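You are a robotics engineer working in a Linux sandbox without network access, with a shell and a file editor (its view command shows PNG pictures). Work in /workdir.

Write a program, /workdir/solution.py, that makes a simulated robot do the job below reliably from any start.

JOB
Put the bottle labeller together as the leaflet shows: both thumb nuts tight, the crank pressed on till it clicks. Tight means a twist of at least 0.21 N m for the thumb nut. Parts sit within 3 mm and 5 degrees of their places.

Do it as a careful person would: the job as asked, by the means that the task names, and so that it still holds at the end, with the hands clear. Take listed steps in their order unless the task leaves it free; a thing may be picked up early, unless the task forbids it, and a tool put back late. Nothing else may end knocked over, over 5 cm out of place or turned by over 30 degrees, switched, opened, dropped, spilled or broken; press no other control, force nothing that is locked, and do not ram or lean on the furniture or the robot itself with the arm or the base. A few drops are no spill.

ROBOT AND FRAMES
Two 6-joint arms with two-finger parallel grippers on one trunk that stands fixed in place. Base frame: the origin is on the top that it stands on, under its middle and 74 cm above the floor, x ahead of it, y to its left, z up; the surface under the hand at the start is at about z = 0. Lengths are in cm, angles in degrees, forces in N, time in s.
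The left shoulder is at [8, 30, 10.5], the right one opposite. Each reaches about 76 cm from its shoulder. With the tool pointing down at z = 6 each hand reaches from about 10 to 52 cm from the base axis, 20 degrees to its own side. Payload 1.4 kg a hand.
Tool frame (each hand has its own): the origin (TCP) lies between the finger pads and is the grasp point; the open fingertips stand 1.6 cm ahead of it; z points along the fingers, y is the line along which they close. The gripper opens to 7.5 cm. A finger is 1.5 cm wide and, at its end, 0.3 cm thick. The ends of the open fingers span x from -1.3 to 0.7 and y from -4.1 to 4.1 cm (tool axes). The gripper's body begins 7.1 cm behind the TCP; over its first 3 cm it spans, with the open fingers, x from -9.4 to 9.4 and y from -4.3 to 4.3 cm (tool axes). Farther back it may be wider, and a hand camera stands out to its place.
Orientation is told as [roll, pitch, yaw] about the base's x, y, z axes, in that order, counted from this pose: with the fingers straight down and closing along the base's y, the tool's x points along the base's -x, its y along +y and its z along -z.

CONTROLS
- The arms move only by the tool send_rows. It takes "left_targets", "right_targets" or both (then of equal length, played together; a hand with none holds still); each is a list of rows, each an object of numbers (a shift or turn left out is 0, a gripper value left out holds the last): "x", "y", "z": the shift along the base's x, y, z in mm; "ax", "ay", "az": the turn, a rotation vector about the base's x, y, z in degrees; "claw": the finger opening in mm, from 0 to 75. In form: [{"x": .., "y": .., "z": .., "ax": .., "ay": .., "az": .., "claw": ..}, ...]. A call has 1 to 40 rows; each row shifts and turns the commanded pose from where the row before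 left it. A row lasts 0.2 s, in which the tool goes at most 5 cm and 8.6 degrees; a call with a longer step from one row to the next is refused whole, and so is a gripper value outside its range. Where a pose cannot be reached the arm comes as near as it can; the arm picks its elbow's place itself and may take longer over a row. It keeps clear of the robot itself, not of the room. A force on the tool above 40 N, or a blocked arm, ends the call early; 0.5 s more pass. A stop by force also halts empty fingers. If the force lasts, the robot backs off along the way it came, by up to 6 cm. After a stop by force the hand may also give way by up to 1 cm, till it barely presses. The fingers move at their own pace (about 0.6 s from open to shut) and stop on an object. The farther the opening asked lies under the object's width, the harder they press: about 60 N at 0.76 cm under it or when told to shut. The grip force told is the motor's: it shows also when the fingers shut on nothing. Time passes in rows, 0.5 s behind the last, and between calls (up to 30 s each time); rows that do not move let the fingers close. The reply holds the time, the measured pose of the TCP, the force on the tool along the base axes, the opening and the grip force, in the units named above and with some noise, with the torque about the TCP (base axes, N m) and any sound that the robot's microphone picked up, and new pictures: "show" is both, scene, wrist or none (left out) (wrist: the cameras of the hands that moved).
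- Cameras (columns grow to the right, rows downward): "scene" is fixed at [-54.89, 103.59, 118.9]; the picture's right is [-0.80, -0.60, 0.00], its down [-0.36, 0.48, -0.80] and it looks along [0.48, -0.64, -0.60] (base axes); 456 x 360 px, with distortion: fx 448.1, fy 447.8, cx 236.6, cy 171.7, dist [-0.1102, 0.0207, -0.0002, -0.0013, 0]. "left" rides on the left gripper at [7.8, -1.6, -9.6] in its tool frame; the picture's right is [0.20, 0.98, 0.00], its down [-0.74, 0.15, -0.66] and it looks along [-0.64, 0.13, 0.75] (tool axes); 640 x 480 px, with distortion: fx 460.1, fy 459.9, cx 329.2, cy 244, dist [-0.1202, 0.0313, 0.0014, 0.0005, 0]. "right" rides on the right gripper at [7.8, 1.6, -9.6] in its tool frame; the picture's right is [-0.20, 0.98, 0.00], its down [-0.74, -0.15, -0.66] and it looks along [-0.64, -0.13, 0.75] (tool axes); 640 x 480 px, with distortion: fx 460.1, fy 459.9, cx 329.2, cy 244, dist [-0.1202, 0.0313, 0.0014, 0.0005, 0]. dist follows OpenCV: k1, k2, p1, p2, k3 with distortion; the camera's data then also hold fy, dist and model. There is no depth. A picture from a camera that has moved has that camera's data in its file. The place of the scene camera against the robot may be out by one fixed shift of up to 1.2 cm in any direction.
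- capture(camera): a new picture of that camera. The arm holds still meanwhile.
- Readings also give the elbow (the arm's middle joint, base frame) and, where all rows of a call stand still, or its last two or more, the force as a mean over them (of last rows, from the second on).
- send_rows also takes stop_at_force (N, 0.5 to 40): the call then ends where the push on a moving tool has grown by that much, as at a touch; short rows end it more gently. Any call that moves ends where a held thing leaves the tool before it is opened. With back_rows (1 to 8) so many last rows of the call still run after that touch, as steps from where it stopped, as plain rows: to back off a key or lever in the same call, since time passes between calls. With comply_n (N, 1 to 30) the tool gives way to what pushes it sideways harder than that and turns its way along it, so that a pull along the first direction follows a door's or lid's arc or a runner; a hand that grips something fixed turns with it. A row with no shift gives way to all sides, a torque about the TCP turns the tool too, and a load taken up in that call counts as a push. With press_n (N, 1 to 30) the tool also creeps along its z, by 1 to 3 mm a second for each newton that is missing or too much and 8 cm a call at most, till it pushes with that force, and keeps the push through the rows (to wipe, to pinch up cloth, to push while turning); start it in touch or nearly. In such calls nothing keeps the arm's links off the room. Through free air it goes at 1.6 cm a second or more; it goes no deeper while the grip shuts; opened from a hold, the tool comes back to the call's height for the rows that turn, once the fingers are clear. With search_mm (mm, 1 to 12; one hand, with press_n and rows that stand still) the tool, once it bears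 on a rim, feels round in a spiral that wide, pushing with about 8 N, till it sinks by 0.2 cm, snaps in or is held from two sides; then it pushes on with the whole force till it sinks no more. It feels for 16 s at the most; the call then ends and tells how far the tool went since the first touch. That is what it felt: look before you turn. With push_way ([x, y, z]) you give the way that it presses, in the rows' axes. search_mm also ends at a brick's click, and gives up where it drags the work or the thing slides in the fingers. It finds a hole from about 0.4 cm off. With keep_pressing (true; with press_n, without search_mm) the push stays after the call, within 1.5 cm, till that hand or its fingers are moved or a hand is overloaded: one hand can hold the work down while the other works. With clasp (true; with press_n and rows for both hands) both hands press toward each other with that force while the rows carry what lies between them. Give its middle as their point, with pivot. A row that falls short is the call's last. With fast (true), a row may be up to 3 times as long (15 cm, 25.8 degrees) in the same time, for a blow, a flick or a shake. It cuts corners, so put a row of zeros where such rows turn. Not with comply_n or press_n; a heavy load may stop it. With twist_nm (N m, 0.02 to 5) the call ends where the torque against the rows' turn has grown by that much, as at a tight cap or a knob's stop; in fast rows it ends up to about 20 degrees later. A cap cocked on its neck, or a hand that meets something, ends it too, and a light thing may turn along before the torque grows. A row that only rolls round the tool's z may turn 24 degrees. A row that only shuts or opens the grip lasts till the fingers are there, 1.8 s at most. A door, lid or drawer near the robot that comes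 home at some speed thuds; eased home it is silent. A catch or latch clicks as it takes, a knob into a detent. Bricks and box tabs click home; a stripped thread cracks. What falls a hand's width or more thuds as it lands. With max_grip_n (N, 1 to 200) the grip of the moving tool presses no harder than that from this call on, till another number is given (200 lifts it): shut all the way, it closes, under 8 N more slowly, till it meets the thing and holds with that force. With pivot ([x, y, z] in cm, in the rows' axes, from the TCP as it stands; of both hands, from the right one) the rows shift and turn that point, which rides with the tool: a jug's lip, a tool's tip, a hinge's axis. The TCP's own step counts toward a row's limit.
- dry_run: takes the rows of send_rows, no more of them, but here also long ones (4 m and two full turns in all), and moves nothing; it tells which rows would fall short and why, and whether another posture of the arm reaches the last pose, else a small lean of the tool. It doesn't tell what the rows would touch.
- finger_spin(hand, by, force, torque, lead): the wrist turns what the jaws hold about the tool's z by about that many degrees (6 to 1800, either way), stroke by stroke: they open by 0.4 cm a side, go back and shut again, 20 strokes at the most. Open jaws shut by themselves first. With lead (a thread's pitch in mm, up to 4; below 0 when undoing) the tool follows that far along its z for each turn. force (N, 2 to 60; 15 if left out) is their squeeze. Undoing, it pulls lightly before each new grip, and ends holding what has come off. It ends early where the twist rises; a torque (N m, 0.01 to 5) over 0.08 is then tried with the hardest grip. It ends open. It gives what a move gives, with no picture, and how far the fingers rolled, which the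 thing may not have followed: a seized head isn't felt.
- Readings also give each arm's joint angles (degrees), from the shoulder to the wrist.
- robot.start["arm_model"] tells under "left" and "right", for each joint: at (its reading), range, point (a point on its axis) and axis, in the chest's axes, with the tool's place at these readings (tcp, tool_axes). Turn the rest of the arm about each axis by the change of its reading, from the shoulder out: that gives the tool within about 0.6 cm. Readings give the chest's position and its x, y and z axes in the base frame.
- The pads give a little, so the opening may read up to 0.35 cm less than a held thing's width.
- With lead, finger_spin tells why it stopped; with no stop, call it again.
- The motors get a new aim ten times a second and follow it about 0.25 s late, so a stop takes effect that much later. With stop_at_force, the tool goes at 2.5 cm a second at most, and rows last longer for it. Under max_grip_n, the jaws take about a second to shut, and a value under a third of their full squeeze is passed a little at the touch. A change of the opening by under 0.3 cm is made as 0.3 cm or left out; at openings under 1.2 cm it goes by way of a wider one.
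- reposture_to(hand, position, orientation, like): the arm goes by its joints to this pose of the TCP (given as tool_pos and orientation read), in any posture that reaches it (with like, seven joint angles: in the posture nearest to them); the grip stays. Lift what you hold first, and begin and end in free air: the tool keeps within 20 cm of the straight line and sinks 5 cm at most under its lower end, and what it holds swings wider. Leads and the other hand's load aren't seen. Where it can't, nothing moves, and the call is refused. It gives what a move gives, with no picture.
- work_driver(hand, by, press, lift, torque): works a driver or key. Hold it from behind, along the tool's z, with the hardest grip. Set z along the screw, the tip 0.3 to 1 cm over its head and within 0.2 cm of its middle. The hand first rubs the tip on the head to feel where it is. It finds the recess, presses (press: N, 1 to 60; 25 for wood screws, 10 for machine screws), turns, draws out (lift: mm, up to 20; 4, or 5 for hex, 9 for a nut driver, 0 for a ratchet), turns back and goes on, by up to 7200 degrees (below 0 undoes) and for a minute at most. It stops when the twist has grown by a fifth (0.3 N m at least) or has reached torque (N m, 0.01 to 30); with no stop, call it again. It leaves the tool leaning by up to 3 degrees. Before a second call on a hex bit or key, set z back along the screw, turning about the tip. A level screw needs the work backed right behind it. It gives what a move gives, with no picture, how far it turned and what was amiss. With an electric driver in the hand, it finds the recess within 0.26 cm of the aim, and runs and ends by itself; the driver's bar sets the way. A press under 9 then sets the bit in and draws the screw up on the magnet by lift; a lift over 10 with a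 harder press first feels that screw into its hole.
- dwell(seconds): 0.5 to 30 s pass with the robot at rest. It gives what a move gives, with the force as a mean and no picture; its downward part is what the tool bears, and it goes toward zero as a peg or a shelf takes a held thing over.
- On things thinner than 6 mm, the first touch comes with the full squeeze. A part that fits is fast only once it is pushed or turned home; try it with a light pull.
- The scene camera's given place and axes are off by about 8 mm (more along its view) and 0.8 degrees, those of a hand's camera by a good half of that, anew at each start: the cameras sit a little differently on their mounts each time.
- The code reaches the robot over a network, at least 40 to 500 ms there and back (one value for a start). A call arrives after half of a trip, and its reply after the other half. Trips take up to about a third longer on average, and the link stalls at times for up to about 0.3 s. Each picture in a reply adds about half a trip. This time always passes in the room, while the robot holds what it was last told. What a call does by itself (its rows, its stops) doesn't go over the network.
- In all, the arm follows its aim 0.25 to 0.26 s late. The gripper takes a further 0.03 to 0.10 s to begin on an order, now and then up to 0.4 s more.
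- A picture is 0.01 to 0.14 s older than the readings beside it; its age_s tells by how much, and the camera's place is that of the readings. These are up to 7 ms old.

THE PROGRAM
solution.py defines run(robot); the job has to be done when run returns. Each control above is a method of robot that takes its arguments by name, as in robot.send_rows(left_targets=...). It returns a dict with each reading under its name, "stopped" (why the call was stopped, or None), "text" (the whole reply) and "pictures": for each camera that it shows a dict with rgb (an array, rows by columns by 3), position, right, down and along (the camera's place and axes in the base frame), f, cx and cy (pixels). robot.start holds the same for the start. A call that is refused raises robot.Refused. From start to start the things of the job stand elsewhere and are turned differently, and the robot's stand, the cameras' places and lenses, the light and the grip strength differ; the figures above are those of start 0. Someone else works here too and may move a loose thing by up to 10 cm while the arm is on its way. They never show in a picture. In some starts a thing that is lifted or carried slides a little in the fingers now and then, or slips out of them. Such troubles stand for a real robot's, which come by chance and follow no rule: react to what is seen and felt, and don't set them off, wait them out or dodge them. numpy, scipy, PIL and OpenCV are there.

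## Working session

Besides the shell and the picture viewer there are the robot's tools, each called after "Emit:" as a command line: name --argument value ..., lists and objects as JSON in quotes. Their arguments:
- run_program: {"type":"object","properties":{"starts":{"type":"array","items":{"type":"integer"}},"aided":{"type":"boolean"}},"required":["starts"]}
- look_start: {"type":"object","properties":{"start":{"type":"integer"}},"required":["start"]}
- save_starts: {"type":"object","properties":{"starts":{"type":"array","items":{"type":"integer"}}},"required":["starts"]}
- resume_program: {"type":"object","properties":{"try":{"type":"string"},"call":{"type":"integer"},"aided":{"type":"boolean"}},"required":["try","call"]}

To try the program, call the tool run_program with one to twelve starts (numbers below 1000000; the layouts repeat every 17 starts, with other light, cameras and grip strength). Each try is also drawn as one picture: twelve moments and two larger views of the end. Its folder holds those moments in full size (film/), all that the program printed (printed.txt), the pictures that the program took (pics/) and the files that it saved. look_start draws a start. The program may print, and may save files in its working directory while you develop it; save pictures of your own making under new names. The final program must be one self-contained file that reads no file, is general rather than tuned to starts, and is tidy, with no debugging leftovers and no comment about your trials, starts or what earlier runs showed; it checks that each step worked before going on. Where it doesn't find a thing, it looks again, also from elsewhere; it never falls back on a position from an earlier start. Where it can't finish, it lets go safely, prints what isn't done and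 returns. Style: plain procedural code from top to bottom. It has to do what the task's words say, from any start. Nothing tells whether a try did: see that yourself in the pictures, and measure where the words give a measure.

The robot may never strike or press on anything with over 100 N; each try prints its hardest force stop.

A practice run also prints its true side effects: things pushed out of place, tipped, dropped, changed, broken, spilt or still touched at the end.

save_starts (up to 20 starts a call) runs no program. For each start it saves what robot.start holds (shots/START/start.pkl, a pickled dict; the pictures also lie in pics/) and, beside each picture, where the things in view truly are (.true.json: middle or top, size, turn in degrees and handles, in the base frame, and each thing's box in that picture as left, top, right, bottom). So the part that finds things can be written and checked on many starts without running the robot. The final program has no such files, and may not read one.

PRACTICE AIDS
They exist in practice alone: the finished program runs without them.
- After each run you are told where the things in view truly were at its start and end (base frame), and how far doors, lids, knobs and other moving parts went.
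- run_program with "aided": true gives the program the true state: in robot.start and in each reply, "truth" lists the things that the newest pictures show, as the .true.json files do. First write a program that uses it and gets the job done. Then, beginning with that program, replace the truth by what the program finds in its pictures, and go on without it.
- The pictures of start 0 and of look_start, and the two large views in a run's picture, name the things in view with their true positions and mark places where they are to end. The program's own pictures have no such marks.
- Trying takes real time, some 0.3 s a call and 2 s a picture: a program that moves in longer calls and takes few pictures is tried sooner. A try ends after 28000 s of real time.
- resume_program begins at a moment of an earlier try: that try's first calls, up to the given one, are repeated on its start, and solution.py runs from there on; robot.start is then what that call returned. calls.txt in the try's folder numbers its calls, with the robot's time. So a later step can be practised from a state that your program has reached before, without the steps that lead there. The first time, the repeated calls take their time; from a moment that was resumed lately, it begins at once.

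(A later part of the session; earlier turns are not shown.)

View /workdir/pics/m.png

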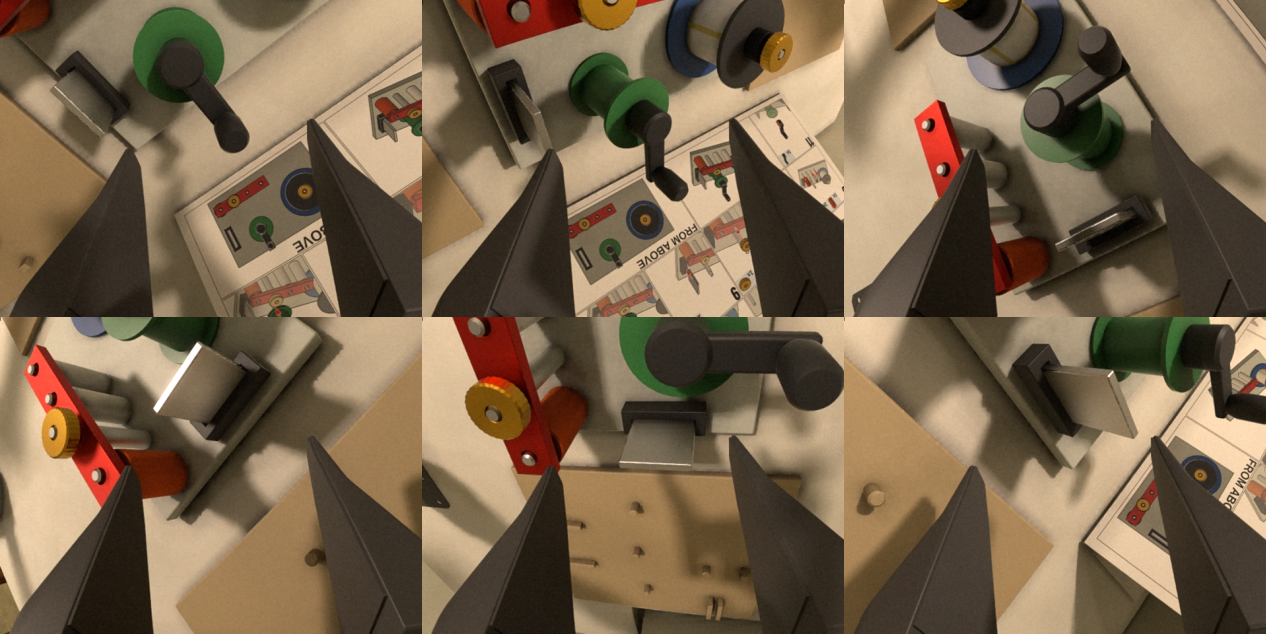

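Emit:
run_program --starts '[1210,1211,1212,1213,1214,1215,1216,1224,1235,1246]' --aided false

```text
start 1210: the program ran to its end; ended at 2111 s after 988 calls; force stops 0; side effects: none; picture: runs/035_start1210/film.png
truly, at the start (base frame, cm): reel plate middle [41.7, 27.8, 1.9], turned -16.0 degrees; label reel middle [24.7, 18.4, 3.1], turned -169.0 degrees; reel cover middle [43.3, 6.1, 1.9], turned 90.0 degrees; guide roller middle [34.1, -28.9, 2.5], turned 111.0 degrees; guide roller middle [46.2, -54.9, 3.3], turned 179.0 degrees; press roller middle [37.9, -54.8, 3.3], turned -126.0 degrees; bridge bar middle [25.5, -42.0, 2.0], turned -90.0 degrees; peel plate middle [42.0, -53.0, 3.6], turned -90.0 degrees; winding spool middle [49.0, -38.2, 3.2], turned 39.0 degrees; thumb nut middle [27.8, 3.0, 1.5], turned -72.0 degrees; thumb nut middle [22.7, 4.4, 1.5], turned 86.0 degrees; crank middle [32.3, -40.1, 1.8], turned -179.0 degrees; parts board middle [34.5, -44.0, 1.1], turned -90.0 degrees; parts board middle [34.0, 14.2, 0.4], turned -87.0 degrees; leaflet middle [59.6, -4.7, 13.3], turned -91.0 degrees; labeller deck middle [34.5, -15.0, 4.8], turned -90.0 degrees
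truly, at the end (base frame, cm): reel plate middle [36.3, -7.9, 2.7], turned -141.0 degrees; label reel middle [36.3, -7.9, 4.2], turned 124.0 degrees; reel cover middle [36.3, -7.9, 7.0], turned 75.0 degrees; guide roller middle [29.5, -14.6, 4.1], turned 0.0 degrees; guide roller middle [29.4, -18.2, 4.1], turned -34.0 degrees; press roller middle [29.5, -25.4, 4.1], turned 10.0 degrees; bridge bar middle [29.5, -20.0, 7.2], turned 90.0 degrees; peel plate middle [36.5, -26.0, 4.5], turned 0.0 degrees; winding spool middle [38.0, -19.5, 4.3], turned 93.0 degrees; thumb nut middle [36.3, -7.8, 8.8], turned -118.0 degrees; thumb nut middle [29.5, -21.8, 8.3], turned -150.0 degrees; crank middle [39.8, -19.5, 9.3], turned -90.0 degrees; parts board middle [34.5, -44.0, 1.1], turned -90.0 degrees; labeller deck middle [34.5, -15.0, 4.8], turned -90.0 degrees; parts board middle [34.1, 14.2, 0.4], turned -87.0 degrees
The thumb nut 1 is tight at 0.39 N m.
The thumb nut 2 is tight at 0.44 N m.
The labeller is put together.

start 1211: the program ran to its end; ended at 2167 s after 1009 calls; force stops 0; side effects: none; picture: runs/035_start1211/film.png
truly, at the start (base frame, cm): reel plate middle [47.1, 26.7, 1.8], turned 167.0 degrees; label reel middle [27.9, 25.6, 3.1], turned 147.0 degrees; guide roller middle [34.9, -59.5, 1.1], turned 179.0 degrees; guide roller middle [40.9, -29.2, 2.0], turned -123.0 degrees; press roller middle [42.1, -41.4, 3.3], turned -39.0 degrees; bridge bar middle [25.2, -42.0, 2.0], turned -91.0 degrees; peel plate middle [41.6, -53.3, 3.6], turned -91.0 degrees; winding spool middle [26.2, -55.9, 3.5], turned -159.0 degrees; thumb nut middle [21.1, 7.6, 1.5], turned -134.0 degrees; crank middle [45.0, -34.3, 1.8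], turned 59.0 degrees; labeller deck middle [34.5, -15.0, 4.8], turned -90.0 degrees; parts board middle [34.2, -44.2, 1.1], turned -91.0 degrees; parts board middle [33.7, 13.5, 0.4], turned -93.0 degrees; leaflet middle [61.0, -7.5, 13.3], turned -90.0 degrees
truly, at the end (base frame, cm): reel plate middle [36.2, -7.8, 2.7], turned 53.0 degrees; reel cover middle [36.4, -7.8, 7.0], turned 59.0 degrees; guide roller middle [29.6, -14.6, 4.1], turned 106.0 degrees; guide roller middle [29.5, -18.2, 4.1], turned -104.0 degrees; press roller middle [29.5, -25.3, 4.1], turned -83.0 degrees; bridge bar middle [29.5, -19.9, 7.2], turned 89.0 degrees; peel plate middle [36.5, -26.0, 4.5], turned 0.0 degrees; winding spool middle [38.0, -19.5, 4.3], turned -87.0 degrees; thumb nut middle [36.3, -7.8, 8.8], turned 93.0 degrees; thumb nut middle [29.5, -21.8, 8.3], turned -14.0 degrees; crank middle [39.8, -19.5, 9.3], turned -89.0 degrees; parts board middle [34.2, -44.2, 1.1], turned -91.0 degrees; labeller deck middle [34.5, -15.0, 4.8], turned -90.0 degrees; parts board middle [33.7, 13.5, 0.4], turned -93.0 degrees
The thumb nut 1 is tight at 0.40 N m.
The thumb nut 2 is tight at 0.39 N m.
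the crank is no longer where it was
The labeller is put together.

start 1212: the program ran to its end; ended at 2173 s after 1030 calls; force stops 0; side effects: none; picture: runs/035_start1212/film.png
truly, at the start (base frame, cm): reel plate middle [42.3, 22.9, 1.8], turned -45.0 degrees; reel cover middle [20.3, 5.4, 1.5], turned -10.0 degrees; guide roller middle [28.3, -57.4, 3.3], turned -17.0 degrees; guide roller middle [28.1, -62.4, 3.3], turned 47.0 degrees; press roller middle [30.6, -52.5, 3.3], turned 171.0 degrees; bridge bar middle [22.8, -48.9, 2.0], turned -86.0 degrees; peel plate middle [40.0, -58.8, 3.6], turned -86.0 degrees; winding spool middle [37.4, -41.1, 3.5], turned 86.0 degrees; thumb nut middle [25.5, 22.7, 0.8], turned 0.0 degrees; crank middle [43.1, -51.5, 1.8], turned -9.0 degrees; labeller deck middle [34.5, -20.0, 4.8], turned -90.0 degrees; parts board middle [34.5, 9.0, 0.4], turned -90.0 degrees; parts board middle [31.9, -50.3, 1.1], turned -86.0 degrees; leaflet middle [60.8, -12.5, 13.3], turned -87.0 degrees
truly, at the end (base frame, cm): reel plate middle [36.3, -12.8, 2.7], turned -18.0 degrees; label reel middle [36.4, -12.8, 4.2], turned 167.0 degrees; reel cover middle [36.4, -12.8, 7.0], turned 19.0 degrees; guide roller middle [29.5, -19.5, 4.1], turned 150.0 degrees; guide roller middle [29.5, -23.2, 4.1], turned -135.0 degrees; press roller middle [29.5, -30.4, 4.1], turned 155.0 degrees; bridge bar middle [29.5, -25.0, 7.2], turned 90.0 degrees; peel plate middle [36.5, -31.0, 4.5], turned 1.0 degrees; winding spool middle [38.0, -24.5, 4.3], turned 90.0 degrees; thumb nut middle [36.3, -12.8, 8.8], turned -67.0 degrees; thumb nut middle [29.5, -26.8, 8.3], turned 126.0 degrees; crank middle [39.8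, -24.5, 9.3], turned -89.0 degrees; parts board middle [32.2, -50.3, 1.1], turned -86.0 degrees; labeller deck middle [34.5, -20.0, 4.8], turned -90.0 degrees; leaflet middle [60.8, -12.5, 13.3], turned -87.0 degrees; parts board middle [34.5, 9.0, 0.4], turned -90.0 degrees
The thumb nut 1 is tight at 0.39 N m.
The thumb nut 2 is tight at 0.39 N m.
The labeller is put together.

start 1213: the program ran to its end; ended at 1908 s after 929 calls; force stops 0; side effects: none; picture: runs/035_start1213/film.png
truly, at the start (base frame, cm): reel plate middle [42.3, 19.9, 1.9], turned 75.0 degrees; label reel middle [20.9, 25.9, 3.1], turned 166.0 degrees; reel cover middle [39.4, 7.8, 1.9], turned -93.0 degrees; guide roller middle [26.7, -41.8, 3.3], turned -168.0 degrees; guide roller middle [48.4, -39.9, 2.5], turned 166.0 degrees; press roller middle [32.7, -38.3, 3.3], turned 4.0 degrees; bridge bar middle [23.2, -44.3, 2.0], turned -82.0 degrees; peel plate middle [41.1, -52.8, 3.6], turned -82.0 degrees; winding spool middle [41.2, -36.7, 3.5], turned -99.0 degrees; thumb nut middle [20.7, 5.4, 1.5], turned -60.0 degrees; thumb nut middle [30.3, 6.1, 1.5], turned 90.0 degrees; crank middle [35.6, -52.0, 1.8], turned 65.0 degrees; parts board middle [33.0, 15.2, 0.4], turned -93.0 degrees; parts board middle [32.4, -45.0, 1.1], turned -82.0 degrees
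truly, at the end (base frame, cm): reel plate middle [36.3, -7.9, 2.7], turned 44.0 degrees; label reel middle [36.3, -7.9, 4.2], turned -164.0 degrees; reel cover middle [36.3, -7.8, 7.0], turned -109.0 degrees; guide roller middle [29.5, -18.2, 4.1], turned -62.0 degrees; guide roller middle [29.5, -14.5, 4.1], turned -134.0 degrees; press roller middle [29.4, -25.4, 4.1], turned 97.0 degrees; bridge bar middle [29.5, -19.9, 7.2], turned 89.0 degrees; peel plate middle [36.5, -26.0, 4.5], turned 1.0 degrees; winding spool middle [38.0, -19.5, 4.3], turned -90.0 degrees; thumb nut middle [29.5, -21.8, 8.3], turned -72.0 degrees; thumb nut middle [36.3, -7.8, 8.8], turned 62.0 degrees; crank middle [39.8, -19.5, 9.3], turned -91.0 degrees; parts board middle [32.2, -45.0, 1.1], turned -82.0 degrees; labeller deck middle [34.5, -15.0, 4.8], turned -90.0 degrees; parts board middle [33.0, 15.2, 0.4], turned -93.0 degrees; leaflet middle [58.2, -11.9, 13.3], turned -90.0 degrees
The thumb nut 1 is tight at 0.41 N m.
The thumb nut 2 is tight at 0.38 N m.
The labeller is put together.

start 1214: the program ran to its end; ended at 1961 s after 965 calls; force stops 0; side effects: none; picture: runs/035_start1214/film.png
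truly, at the start (base frame, cm): reel plate middle [39.3, 27.6, 1.9], turned -20.0 degrees; label reel middle [22.0, 8.1, 3.1], turned 83.0 degrees; reel cover middle [22.1, 24.0, 1.9], turned -15.0 degrees; guide roller middle [25.7, -54.4, 3.3], turned -164.0 degrees; guide roller middle [31.3, -29.1, 2.0], turned -143.0 degrees; press roller middle [36.3, -59.9, 1.6], turned 0.0 degrees; bridge bar middle [23.2, -42.8, 2.0], turned -87.0 degrees; peel plate middle [40.3, -52.9, 3.6], turned -87.0 degrees; winding spool middle [41.7, -37.5, 3.5], turned -123.0 degrees; thumb nut middle [32.6, 5.8, 1.5], turned 44.0 degrees; crank middle [35.8, -44.3, 1.8], turned 60.0 degrees; parts board middle [33.2, 17.0, 0.4], turned -90.0 degrees; parts board middle [32.3, -44.3, 1.1], turned -87.0 degrees; leaflet middle [59.6, -7.7, 13.3], turned -93.0 degrees; labeller deck middle [34.5, -15.0, 4.8], turned -90.0 degrees
truly, at the end (base frame, cm): reel plate middle [36.2, -7.8, 2.7], turned -35.0 degrees; label reel middle [36.2, -7.8, 4.2], turned 53.0 degrees; reel cover middle [36.3, -7.9, 7.0], turned -116.0 degrees; guide roller middle [29.5, -14.5, 4.1], turned -74.0 degrees; press roller middle [29.6, -25.4, 4.1], turned -90.0 degrees; bridge bar middle [29.5, -19.9, 7.2], turned 90.0 degrees; peel plate middle [36.4, -25.9, 4.5], turned 0.0 degrees; winding spool middle [38.0, -19.5, 4.3], turned -90.0 degrees; thumb nut middle [36.3, -7.8, 8.8], turned 27.0 degrees; thumb nut middle [29.5, -21.8, 8.3], turned -112.0 degrees; crank middle [39.8, -19.5, 9.3], turned -90.0 degrees; parts board middle [32.3, -44.3, 1.1], turned -87.0 degrees; labeller deck middle [34.5, -15.0, 4.8], turned -90.0 degrees; parts board middle [33.2, 17.0, 0.4], turned -90.0 degrees
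The thumb nut 1 is tight at 0.37 N m.
The thumb nut 2 is tight at 0.42 N m.
The labeller is put together.

start 1215: the program ran to its end; ended at 2004 s after 1018 calls; force stops 0; side effects: none; picture: runs/035_start1215/film.png
truly, at the start (base frame, cm): reel plate middle [36.8, 26.1, 1.9], turned -74.0 degrees; label reel middle [25.6, 26.1, 3.1], turned 156.0 degrees; reel cover middle [42.2, 12.4, 1.9], turned -13.0 degrees; guide roller middle [35.8, -29.2, 2.4], turned 9.0 degrees; guide roller middle [25.0, -54.4, 3.3], turned 161.0 degrees; press roller middle [16.9, -49.8, 1.5], turned -84.0 degrees; bridge bar middle [25.5, -42.0, 2.0], turned -90.0 degrees; peel plate middle [42.0, -53.0, 3.6], turned -90.0 degrees; winding spool middle [48.6, -49.7, 3.3], turned 180.0 degrees; thumb nut middle [27.0, 17.1, 1.5], turned 99.0 degrees; thumb nut middle [29.3, 12.1, 1.5], turned 127.0 degrees; crank middle [43.3, -40.6, 1.8], turned 133.0 degrees; labeller deck middle [34.5, -15.0, 4.8], turned -90.0 degrees; parts board middle [34.5, 15.2, 0.4], turned -83.0 degrees; parts board middle [34.5, -44.0, 1.1], turned -90.0 degrees; leaflet middle [60.3, -8.6, 13.3], turned -91.0 degrees
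truly, at the end (base frame, cm): reel plate middle [36.3, -7.8, 2.7], turned -89.0 degrees; label reel middle [36.3, -7.9, 4.2], turned 66.0 degrees; reel cover middle [36.3, -7.8, 7.0], turned -58.0 degrees; guide roller middle [29.5, -18.2, 4.1], turned 14.0 degrees; guide roller middle [29.5, -14.6, 4.1], turned -49.0 degrees; press roller middle [29.4, -25.4, 4.1], turned 135.0 degrees; bridge bar middle [29.5, -19.9, 7.2], turned 91.0 degrees; peel plate middle [36.5, -26.0, 4.5], turned 1.0 degrees; winding spool middle [38.0, -19.5, 4.3], turned 174.0 degrees; thumb nut middle [29.5, -21.8, 8.3], turned 64.0 degrees; thumb nut middle [36.3, -7.8, 8.8], turned 84.0 degrees; crank middle [39.8, -19.5, 9.3], turned -90.0 degrees; parts board middle [34.5, -44.0, 1.1], turned -90.0 degrees; labeller deck middle [34.5, -15.0, 4.8], turned -90.0 degrees; parts board middle [34.5, 15.2, 0.4], turned -83.0 degrees
The thumb nut 1 is tight at 0.39 N m.
The thumb nut 2 is tight at 0.43 N m.
The labeller is put together.

start 1216: the program ran to its end; ended at 2062 s after 980 calls; force stops 0; side effects: none; picture: runs/035_start1216/film.png
truly, at the start (base frame, cm): reel plate middle [39.6, 26.2, 1.8], turned -129.0 degrees; label reel middle [21.5, 20.2, 3.1], turned 17.0 degrees; reel cover middle [41.2, 9.3, 1.9], turned -50.0 degrees; guide roller middle [29.3, -37.9, 3.3], turned -6.0 degrees; guide roller middle [51.0, -40.6, 1.1], turned -89.0 degrees; press roller middle [36.9, -50.7, 3.3], turned 127.0 degrees; bridge bar middle [25.5, -42.0, 2.0], turned -90.0 degrees; peel plate middle [42.0, -53.0, 3.6], turned -90.0 degrees; winding spool middle [40.3, -38.4, 3.5], turned 159.0 degrees; thumb nut middle [27.5, 13.2, 1.5], turned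 90.0 degrees; thumb nut middle [30.9, 7.9, 1.5], turned -80.0 degrees; crank middle [40.5, -31.1, 1.4], turned -6.0 degrees; parts board middle [34.5, -44.0, 1.1], turned -90.0 degrees; parts board middle [33.4, 12.6, 0.4], turned -92.0 degrees; leaflet middle [58.4, 1.0, 13.3], turned -89.0 degrees; labeller deck middle [34.5, -15.0, 4.8], turned -90.0 degrees
truly, at the end (base frame, cm): reel plate middle [36.3, -7.8, 2.7], turned 85.0 degrees; label reel middle [36.2, -7.9, 4.2], turned -73.0 degrees; reel cover middle [36.3, -7.8, 7.0], turned -79.0 degrees; guide roller middle [29.5, -14.5, 4.1], turned 55.0 degrees; guide roller middle [29.5, -18.3, 4.1], turned -106.0 degrees; press roller middle [29.5, -25.4, 4.1], turned -127.0 degrees; bridge bar middle [29.5, -20.0, 7.2], turned 91.0 degrees; peel plate middle [36.5, -26.0, 4.5], turned 0.0 degrees; winding spool middle [38.0, -19.4, 4.3], turned 179.0 degrees; thumb nut middle [36.3, -7.8, 8.8], turned 3.0 degrees; thumb nut middle [29.5, -21.8, 8.3], turned -3.0 degrees; crank middle [39.8, -19.5, 9.3], turned -90.0 degrees; parts board middle [34.5, -44.0, 1.1], turned -90.0 degrees; labeller deck middle [34.5, -15.0, 4.8], turned -90.0 degrees; parts board middle [33.4, 12.5, 0.4], turned -92.0 degrees
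The thumb nut 1 is tight at 0.38 N m.
The thumb nut 2 is tight at 0.37 N m.
The labeller is put together.

start 1224: the program ran to its end; ended at 2382 s after 1218 calls; force stops 0; side effects: none; picture: runs/035_start1224/film.png
truly, at the start (base frame, cm): reel plate middle [48.3, 25.6, 1.8], turned -165.0 degrees; label reel middle [24.9, 24.9, 3.1], turned -79.0 degrees; reel cover middle [45.1, 11.8, 1.9], turned -1.0 degrees; guide roller middle [33.8, -33.8, 3.3], turned -133.0 degrees; guide roller middle [48.4, -41.1, 2.5], turned -111.0 degrees; press roller middle [23.8, -55.2, 3.3], turned -72.0 degrees; bridge bar middle [23.6, -43.7, 2.0], turned -87.0 degrees; peel plate middle [40.6, -53.9, 3.6], turned -87.0 degrees; winding spool middle [35.4, -42.9, 3.5], turned -169.0 degrees; thumb nut middle [20.8, 17.4, 0.8], turned 156.0 degrees; thumb nut middle [38.7, 28.3, 1.2], turned 111.0 degrees; crank middle [45.9, -57.9, 1.5], turned -98.0 degrees; parts board middle [32.7, -45.3, 1.1], turned -87.0 degrees; parts board middle [34.5, 14.9, 0.4], turned -92.0 degrees; labeller deck middle [34.5, -15.0, 4.8], turned -90.0 degrees; leaflet middle [60.9, -6.9, 13.3], turned -89.0 degrees
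truly, at the end (base frame, cm): reel plate middle [36.3, -7.8, 2.7], turned 116.0 degrees; label reel middle [36.3, -7.9, 4.2], turned 171.0 degrees; reel cover middle [36.3, -7.8, 7.0], turned -22.0 degrees; guide roller middle [29.5, -14.6, 4.1], turned -72.0 degrees; guide roller middle [29.5, -18.2, 4.1], turned -20.0 degrees; press roller middle [29.5, -25.4, 4.1], turned 96.0 degrees; bridge bar middle [29.5, -19.9, 7.2], turned 91.0 degrees; peel plate middle [36.5, -26.0, 4.5], turned 1.0 degrees; winding spool middle [38.0, -19.4, 4.3], turned -90.0 degrees; thumb nut middle [36.3, -7.8, 8.8], turned -57.0 degrees; thumb nut middle [29.5, -21.8, 8.3], turned 57.0 degrees; crank middle [39.8, -19.5, 9.3], turned -90.0 degrees; parts board middle [32.6, -45.3, 1.1], turned -87.0 degrees; labeller deck middle [34.5, -15.0, 4.8], turned -90.0 degrees; parts board middle [34.7, 15.0, 0.4], turned -92.0 degrees
the left hand was stopped on its way
the fingers missed the reel plate
The thumb nut 1 is tight at 0.37 N m.
the right hand was stopped on its way
The thumb nut 2 is tight at 0.39 N m.
The labeller is put together.

start 1235: the program ran to its end; ended at 2399 s after 1009 calls; force stops 0; side effects: none; picture: runs/035_start1235/film.png
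truly, at the start (base frame, cm): reel plate middle [22.3, 10.9, 1.9], turned 172.0 degrees; label reel middle [22.8, 22.1, 2.8], turned -96.0 degrees; reel cover middle [40.9, -1.3, 1.9], turned -85.0 degrees; guide roller middle [48.2, -55.3, 1.1], turned 96.0 degrees; guide roller middle [31.1, -52.2, 3.3], turned 151.0 degrees; press roller middle [29.0, -58.2, 3.3], turned 37.0 degrees; bridge bar middle [22.5, -46.0, 2.0], turned -88.0 degrees; peel plate middle [39.4, -56.3, 3.6], turned -88.0 degrees; winding spool middle [42.3, -38.1, 3.5], turned -52.0 degrees; thumb nut middle [29.0, -1.2, 1.5], turned 97.0 degrees; thumb nut middle [38.6, 7.1, 1.5], turned -46.0 degrees; crank middle [44.9, -48.8, 1.5], turned 9.0 degrees; parts board middle [31.5, -47.6, 1.1], turned -88.0 degrees; parts board middle [29.6, 8.1, 0.4], turned -90.0 degrees; labeller deck middle [34.5, -20.0, 4.8], turned -90.0 degrees; leaflet middle [58.2, -10.3, 13.3], turned -94.0 degrees
truly, at the end (base frame, cm): reel plate middle [36.4, -12.8, 2.7], turned 98.0 degrees; label reel middle [36.3, -12.8, 4.2], turned -75.0 degrees; reel cover middle [36.3, -12.8, 7.0], turned -98.0 degrees; guide roller middle [29.5, -19.6, 4.1], turned 180.0 degrees; press roller middle [29.5, -30.4, 4.1], turned 173.0 degrees; bridge bar middle [29.5, -25.0, 7.2], turned 90.0 degrees; peel plate middle [36.5, -31.0, 4.5], turned 0.0 degrees; winding spool middle [38.0, -24.5, 4.3], turned 3.0 degrees; thumb nut middle [29.5, -26.8, 8.3], turned 130.0 degrees; thumb nut middle [36.3, -12.8, 8.8], turned -33.0 degrees; crank middle [39.8, -24.5, 9.3], turned -91.0 degrees; parts board middle [31.5, -47.6, 1.1], turned -88.0 degrees; labeller deck middle [34.5, -20.0, 4.8], turned -90.0 degrees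; leaflet middle [58.2, -10.3, 13.3], turned -94.0 degrees; parts board middle [29.6, 8.1, 0.4], turned -90.0 degrees
the right hand was stopped on its way
The thumb nut 1 is tight at 0.38 N m.
The thumb nut 2 is tight at 0.42 N m.
The labeller is put together.

start 1246: the program ran to its end; ended at 2047 s after 1017 calls; force stops 0; side effects: none; picture: runs/035_start1246/film.png
truly, at the start (base frame, cm): reel plate middle [42.3, 22.9, 1.8], turned -45.0 degrees; label reel middle [32.3, 0.1, 3.1], turned -177.0 degrees; reel cover middle [20.3, 5.4, 1.5], turned -10.0 degrees; press roller middle [30.6, -52.5, 3.3], turned 171.0 degrees; bridge bar middle [22.8, -48.9, 2.0], turned -86.0 degrees; peel plate middle [40.0, -58.8, 3.6], turned -86.0 degrees; winding spool middle [37.4, -41.1, 3.5], turned 86.0 degrees; thumb nut middle [40.0, 1.6, 1.5], turned 119.0 degrees; thumb nut middle [25.5, 22.7, 0.8], turned 0.0 degrees; crank middle [43.1, -51.5, 1.8], turned -9.0 degrees; labeller deck middle [34.5, -20.0, 4.8], turned -90.0 degrees; parts board middle [34.5, 9.0, 0.4], turned -90.0 degrees; parts board middle [31.9, -50.3, 1.1], turned -86.0 degrees; leaflet middle [60.8, -12.5, 13.3], turned -87.0 degrees
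truly, at the end (base frame, cm): reel plate middle [36.3, -12.9, 2.7], turned -31.0 degrees; label reel middle [36.3, -12.9, 4.2], turned 167.0 degrees; reel cover middle [36.4, -12.8, 7.0], turned 126.0 degrees; guide roller middle [29.5, -19.6, 4.1], turned 27.0 degrees; guide roller middle [29.5, -23.1, 4.1], turned -104.0 degrees; press roller middle [29.5, -30.3, 4.1], turned 64.0 degrees; bridge bar middle [29.5, -24.9, 7.2], turned 90.0 degrees; peel plate middle [36.5, -31.0, 4.5], turned 179.0 degrees; winding spool middle [38.0, -24.5, 4.3], turned 90.0 degrees; thumb nut middle [29.5, -26.8, 8.3], turned 146.0 degrees; thumb nut middle [36.3, -12.8, 8.8], turned 125.0 degrees; crank middle [39.8, -24.5, 9.3], turned -89.0 degrees; parts board middle [31.8, -50.3, 1.1], turned -86.0 degrees; labeller deck middle [34.5, -20.0, 4.8], turned -90.0 degrees; parts board middle [34.5, 9.0, 0.4], turned -90.0 degrees
The thumb nut 1 is tight at 0.37 N m.
The thumb nut 2 is tight at 0.40 N m.
the peel plate slides down beside its place
The labeller is put together.
```

```bash
cd /workdir && python - <<'EOF'
import glob,cv2,numpy as np
rows=[]
for s in (1211,1214,1235):
    fs=sorted(glob.glob('runs/035_start%d/pics/*_right.png'%s),key=lambda f:int(f.split('/')[-1].split('_')[0]))[-6:]
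    ims=[cv2.resize(np.clip(cv2.imread(f)*1.4,0,255).astype(np.uint8),None,fx=.4,fy=.4,interpolation=cv2.INTER_AREA) for f in fs]
    for im in ims: cv2.putText(im,str(s),(3,16),0,.55,(0,255,255),2)
    rows.append(np.hstack(ims))
cv2.imwrite('pics/m.png',np.vstack(rows))
EOF
cat runs/035_start1224/printed.txt | cut -c1-200; tail -3 runs/035_start1224/calls.txt; cat runs/035_start1224/pics/$(ls runs/035_start1224/pics | grep json | sed -n 40p) | head -c 600
```

```text
the left hand was stopped on its way
the fingers missed the reel plate
The thumb nut 1 is tight at 0.37 N m.
the right hand was stopped on its way
The thumb nut 2 is tight at 0.39 N m.
The labeller is put together.
1216 2375.6 s send_rows
1217 2375.6 s capture
1218 2381.6 s send_rows
{"position": [26.68, -24.25, 16.65], "right": [0.2222, 0.9746, 0.0256], "down": [0.5891, -0.1551, 0.793], "along": [0.7769, -0.1611, -0.6087], "f": 460.1, "cx": 329.2, "cy": 244.0, "fy": 459.9, "dist": [-0.1202, 0.0313, 0.0014, 0.0005, 0], "model": "radial", "age_s": 0.045}
```

View /workdir/pics/m.png

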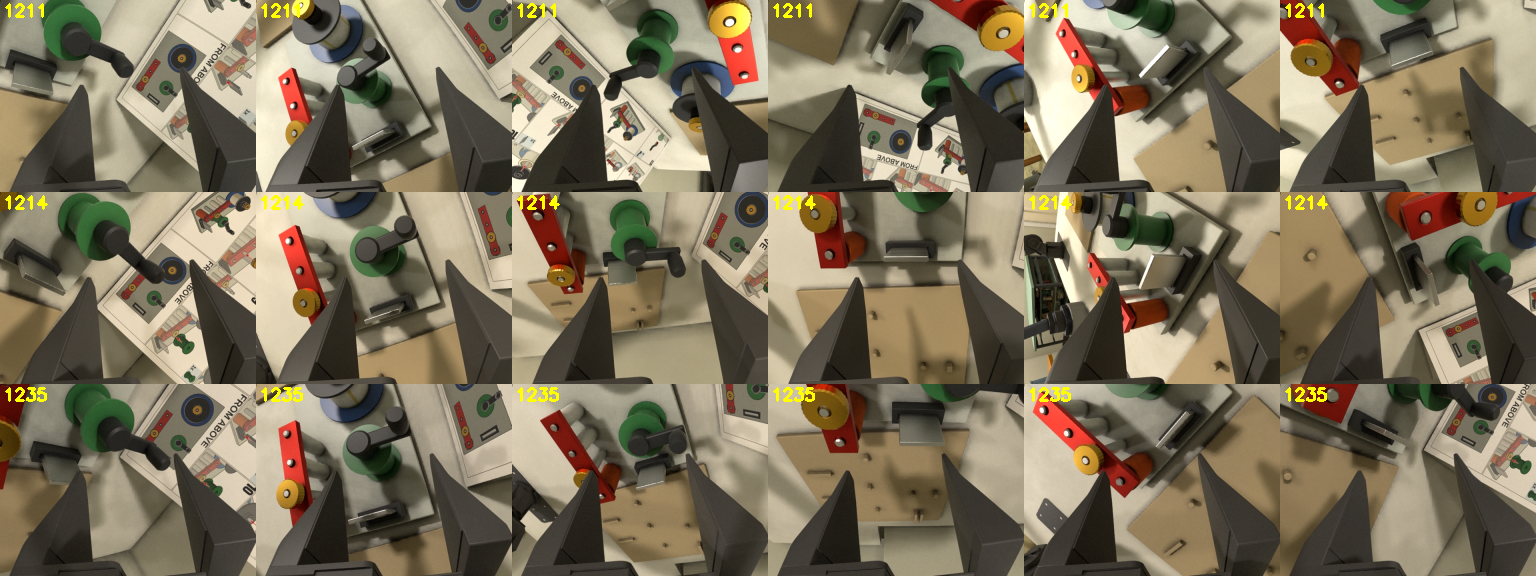

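```bash
cd /workdir && python - <<'EOF'
import glob,cv2,numpy as np,re
rows=[]
for run in ('034_start1209','035_start1224','035_start1235','035_start1246','035_start1211'):
    L=[l.split() for l in open('runs/%s/calls.txt'%run)]
    caps=[int(l[0]) for l in L if l[-1]=='capture']; T={int(l[0]):float(l[1]) for l in L}
    fs=sorted([f for f in glob.glob('runs/%s/pics/*.png'%run) if not f.split('/')[-1].startswith('000')],key=lambda f:int(f.split('/')[-1].split('_')[0]))
    print(run,len(caps),len(fs))
    groups=[[0]]
    for i in range(1,len(caps)):
        if caps[i]-caps[i-1]<=3: groups[-1].append(i)
        else: groups.append([i])
    print([(caps[g[0]],len(g),fs[g[0]].split('/')[-1]) for g in groups if len(g)>=7])
EOF
```

```text
034_start1209 179 179
[(2, 30, '002_right.png'), (969, 10, '1032_right.png')]
035_start1224 211 211
[(2, 30, '002_right.png'), (85, 10, '105_left.png'), (609, 10, '660_right.png')]
035_start1235 169 169
[(2, 30, '002_right.png'), (252, 7, '290_left.png')]
035_start1246 165 165
[(2, 30, '002_right.png')]
035_start1211 162 162
[(2, 30, '002_right.png')]
```

```bash
cd /workdir && python - <<'EOF'
import glob,cv2,numpy as np,re
rows=[]
for run,first in (('034_start1209',1032),('035_start1224',105),('035_start1224',660),('035_start1235',290)):
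    fs=sorted([f for f in glob.glob('runs/%s/pics/*.png'%run) if not f.split('/')[-1].startswith('000')],key=lambda f:int(f.split('/')[-1].split('_')[0]))
    i=[int(f.split('/')[-1].split('_')[0]) for f in fs].index(first)
    ims=[]
    for k in (-2,-1,2,5,7,9):
        im=cv2.resize(np.clip(cv2.imread(fs[i+k])*1.4,0,255).astype(np.uint8),None,fx=.4,fy=.4,interpolation=cv2.INTER_AREA)
        cv2.putText(im,run[-4:]+' '+fs[i+k].split('/')[-1][:-4],(3,16),0,.55,(0,255,255),2); ims.append(im)
    rows.append(np.hstack(ims))
cv2.imwrite('pics/m.png',np.vstack(rows))
EOF
```

```text
(no output)
```

View /workdir/pics/m.png

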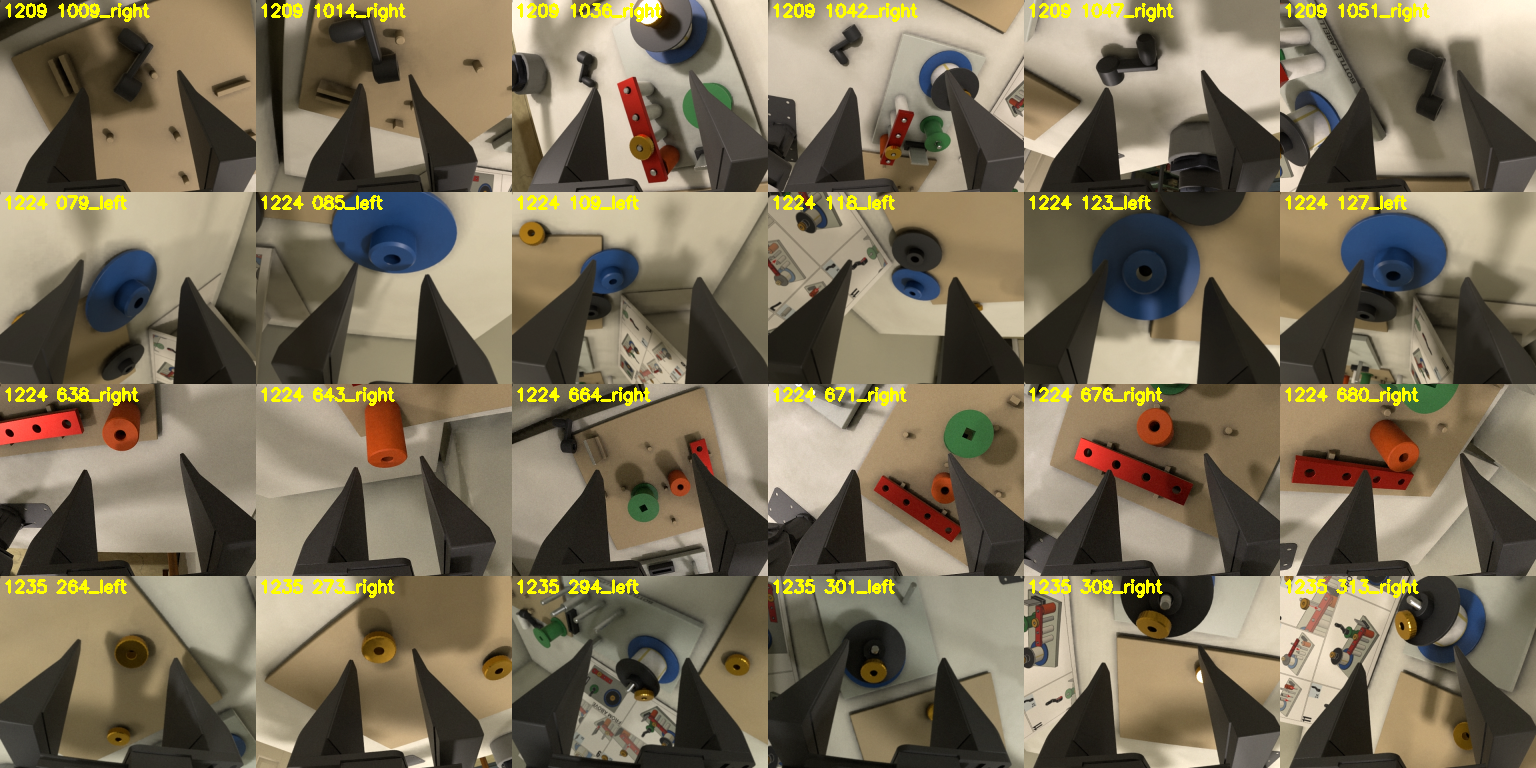

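```bash
cd /workdir && cmp solution.py final_v2.py && cmp solution.py runs/035_start1246/solution.py && cmp solution.py runs/034_start1200/solution.py && echo "solution.py is the tested file" && grep -c -E "note\(|pickle|truth|open\(" solution.py
```

```text
solution.py is the tested file
0
```

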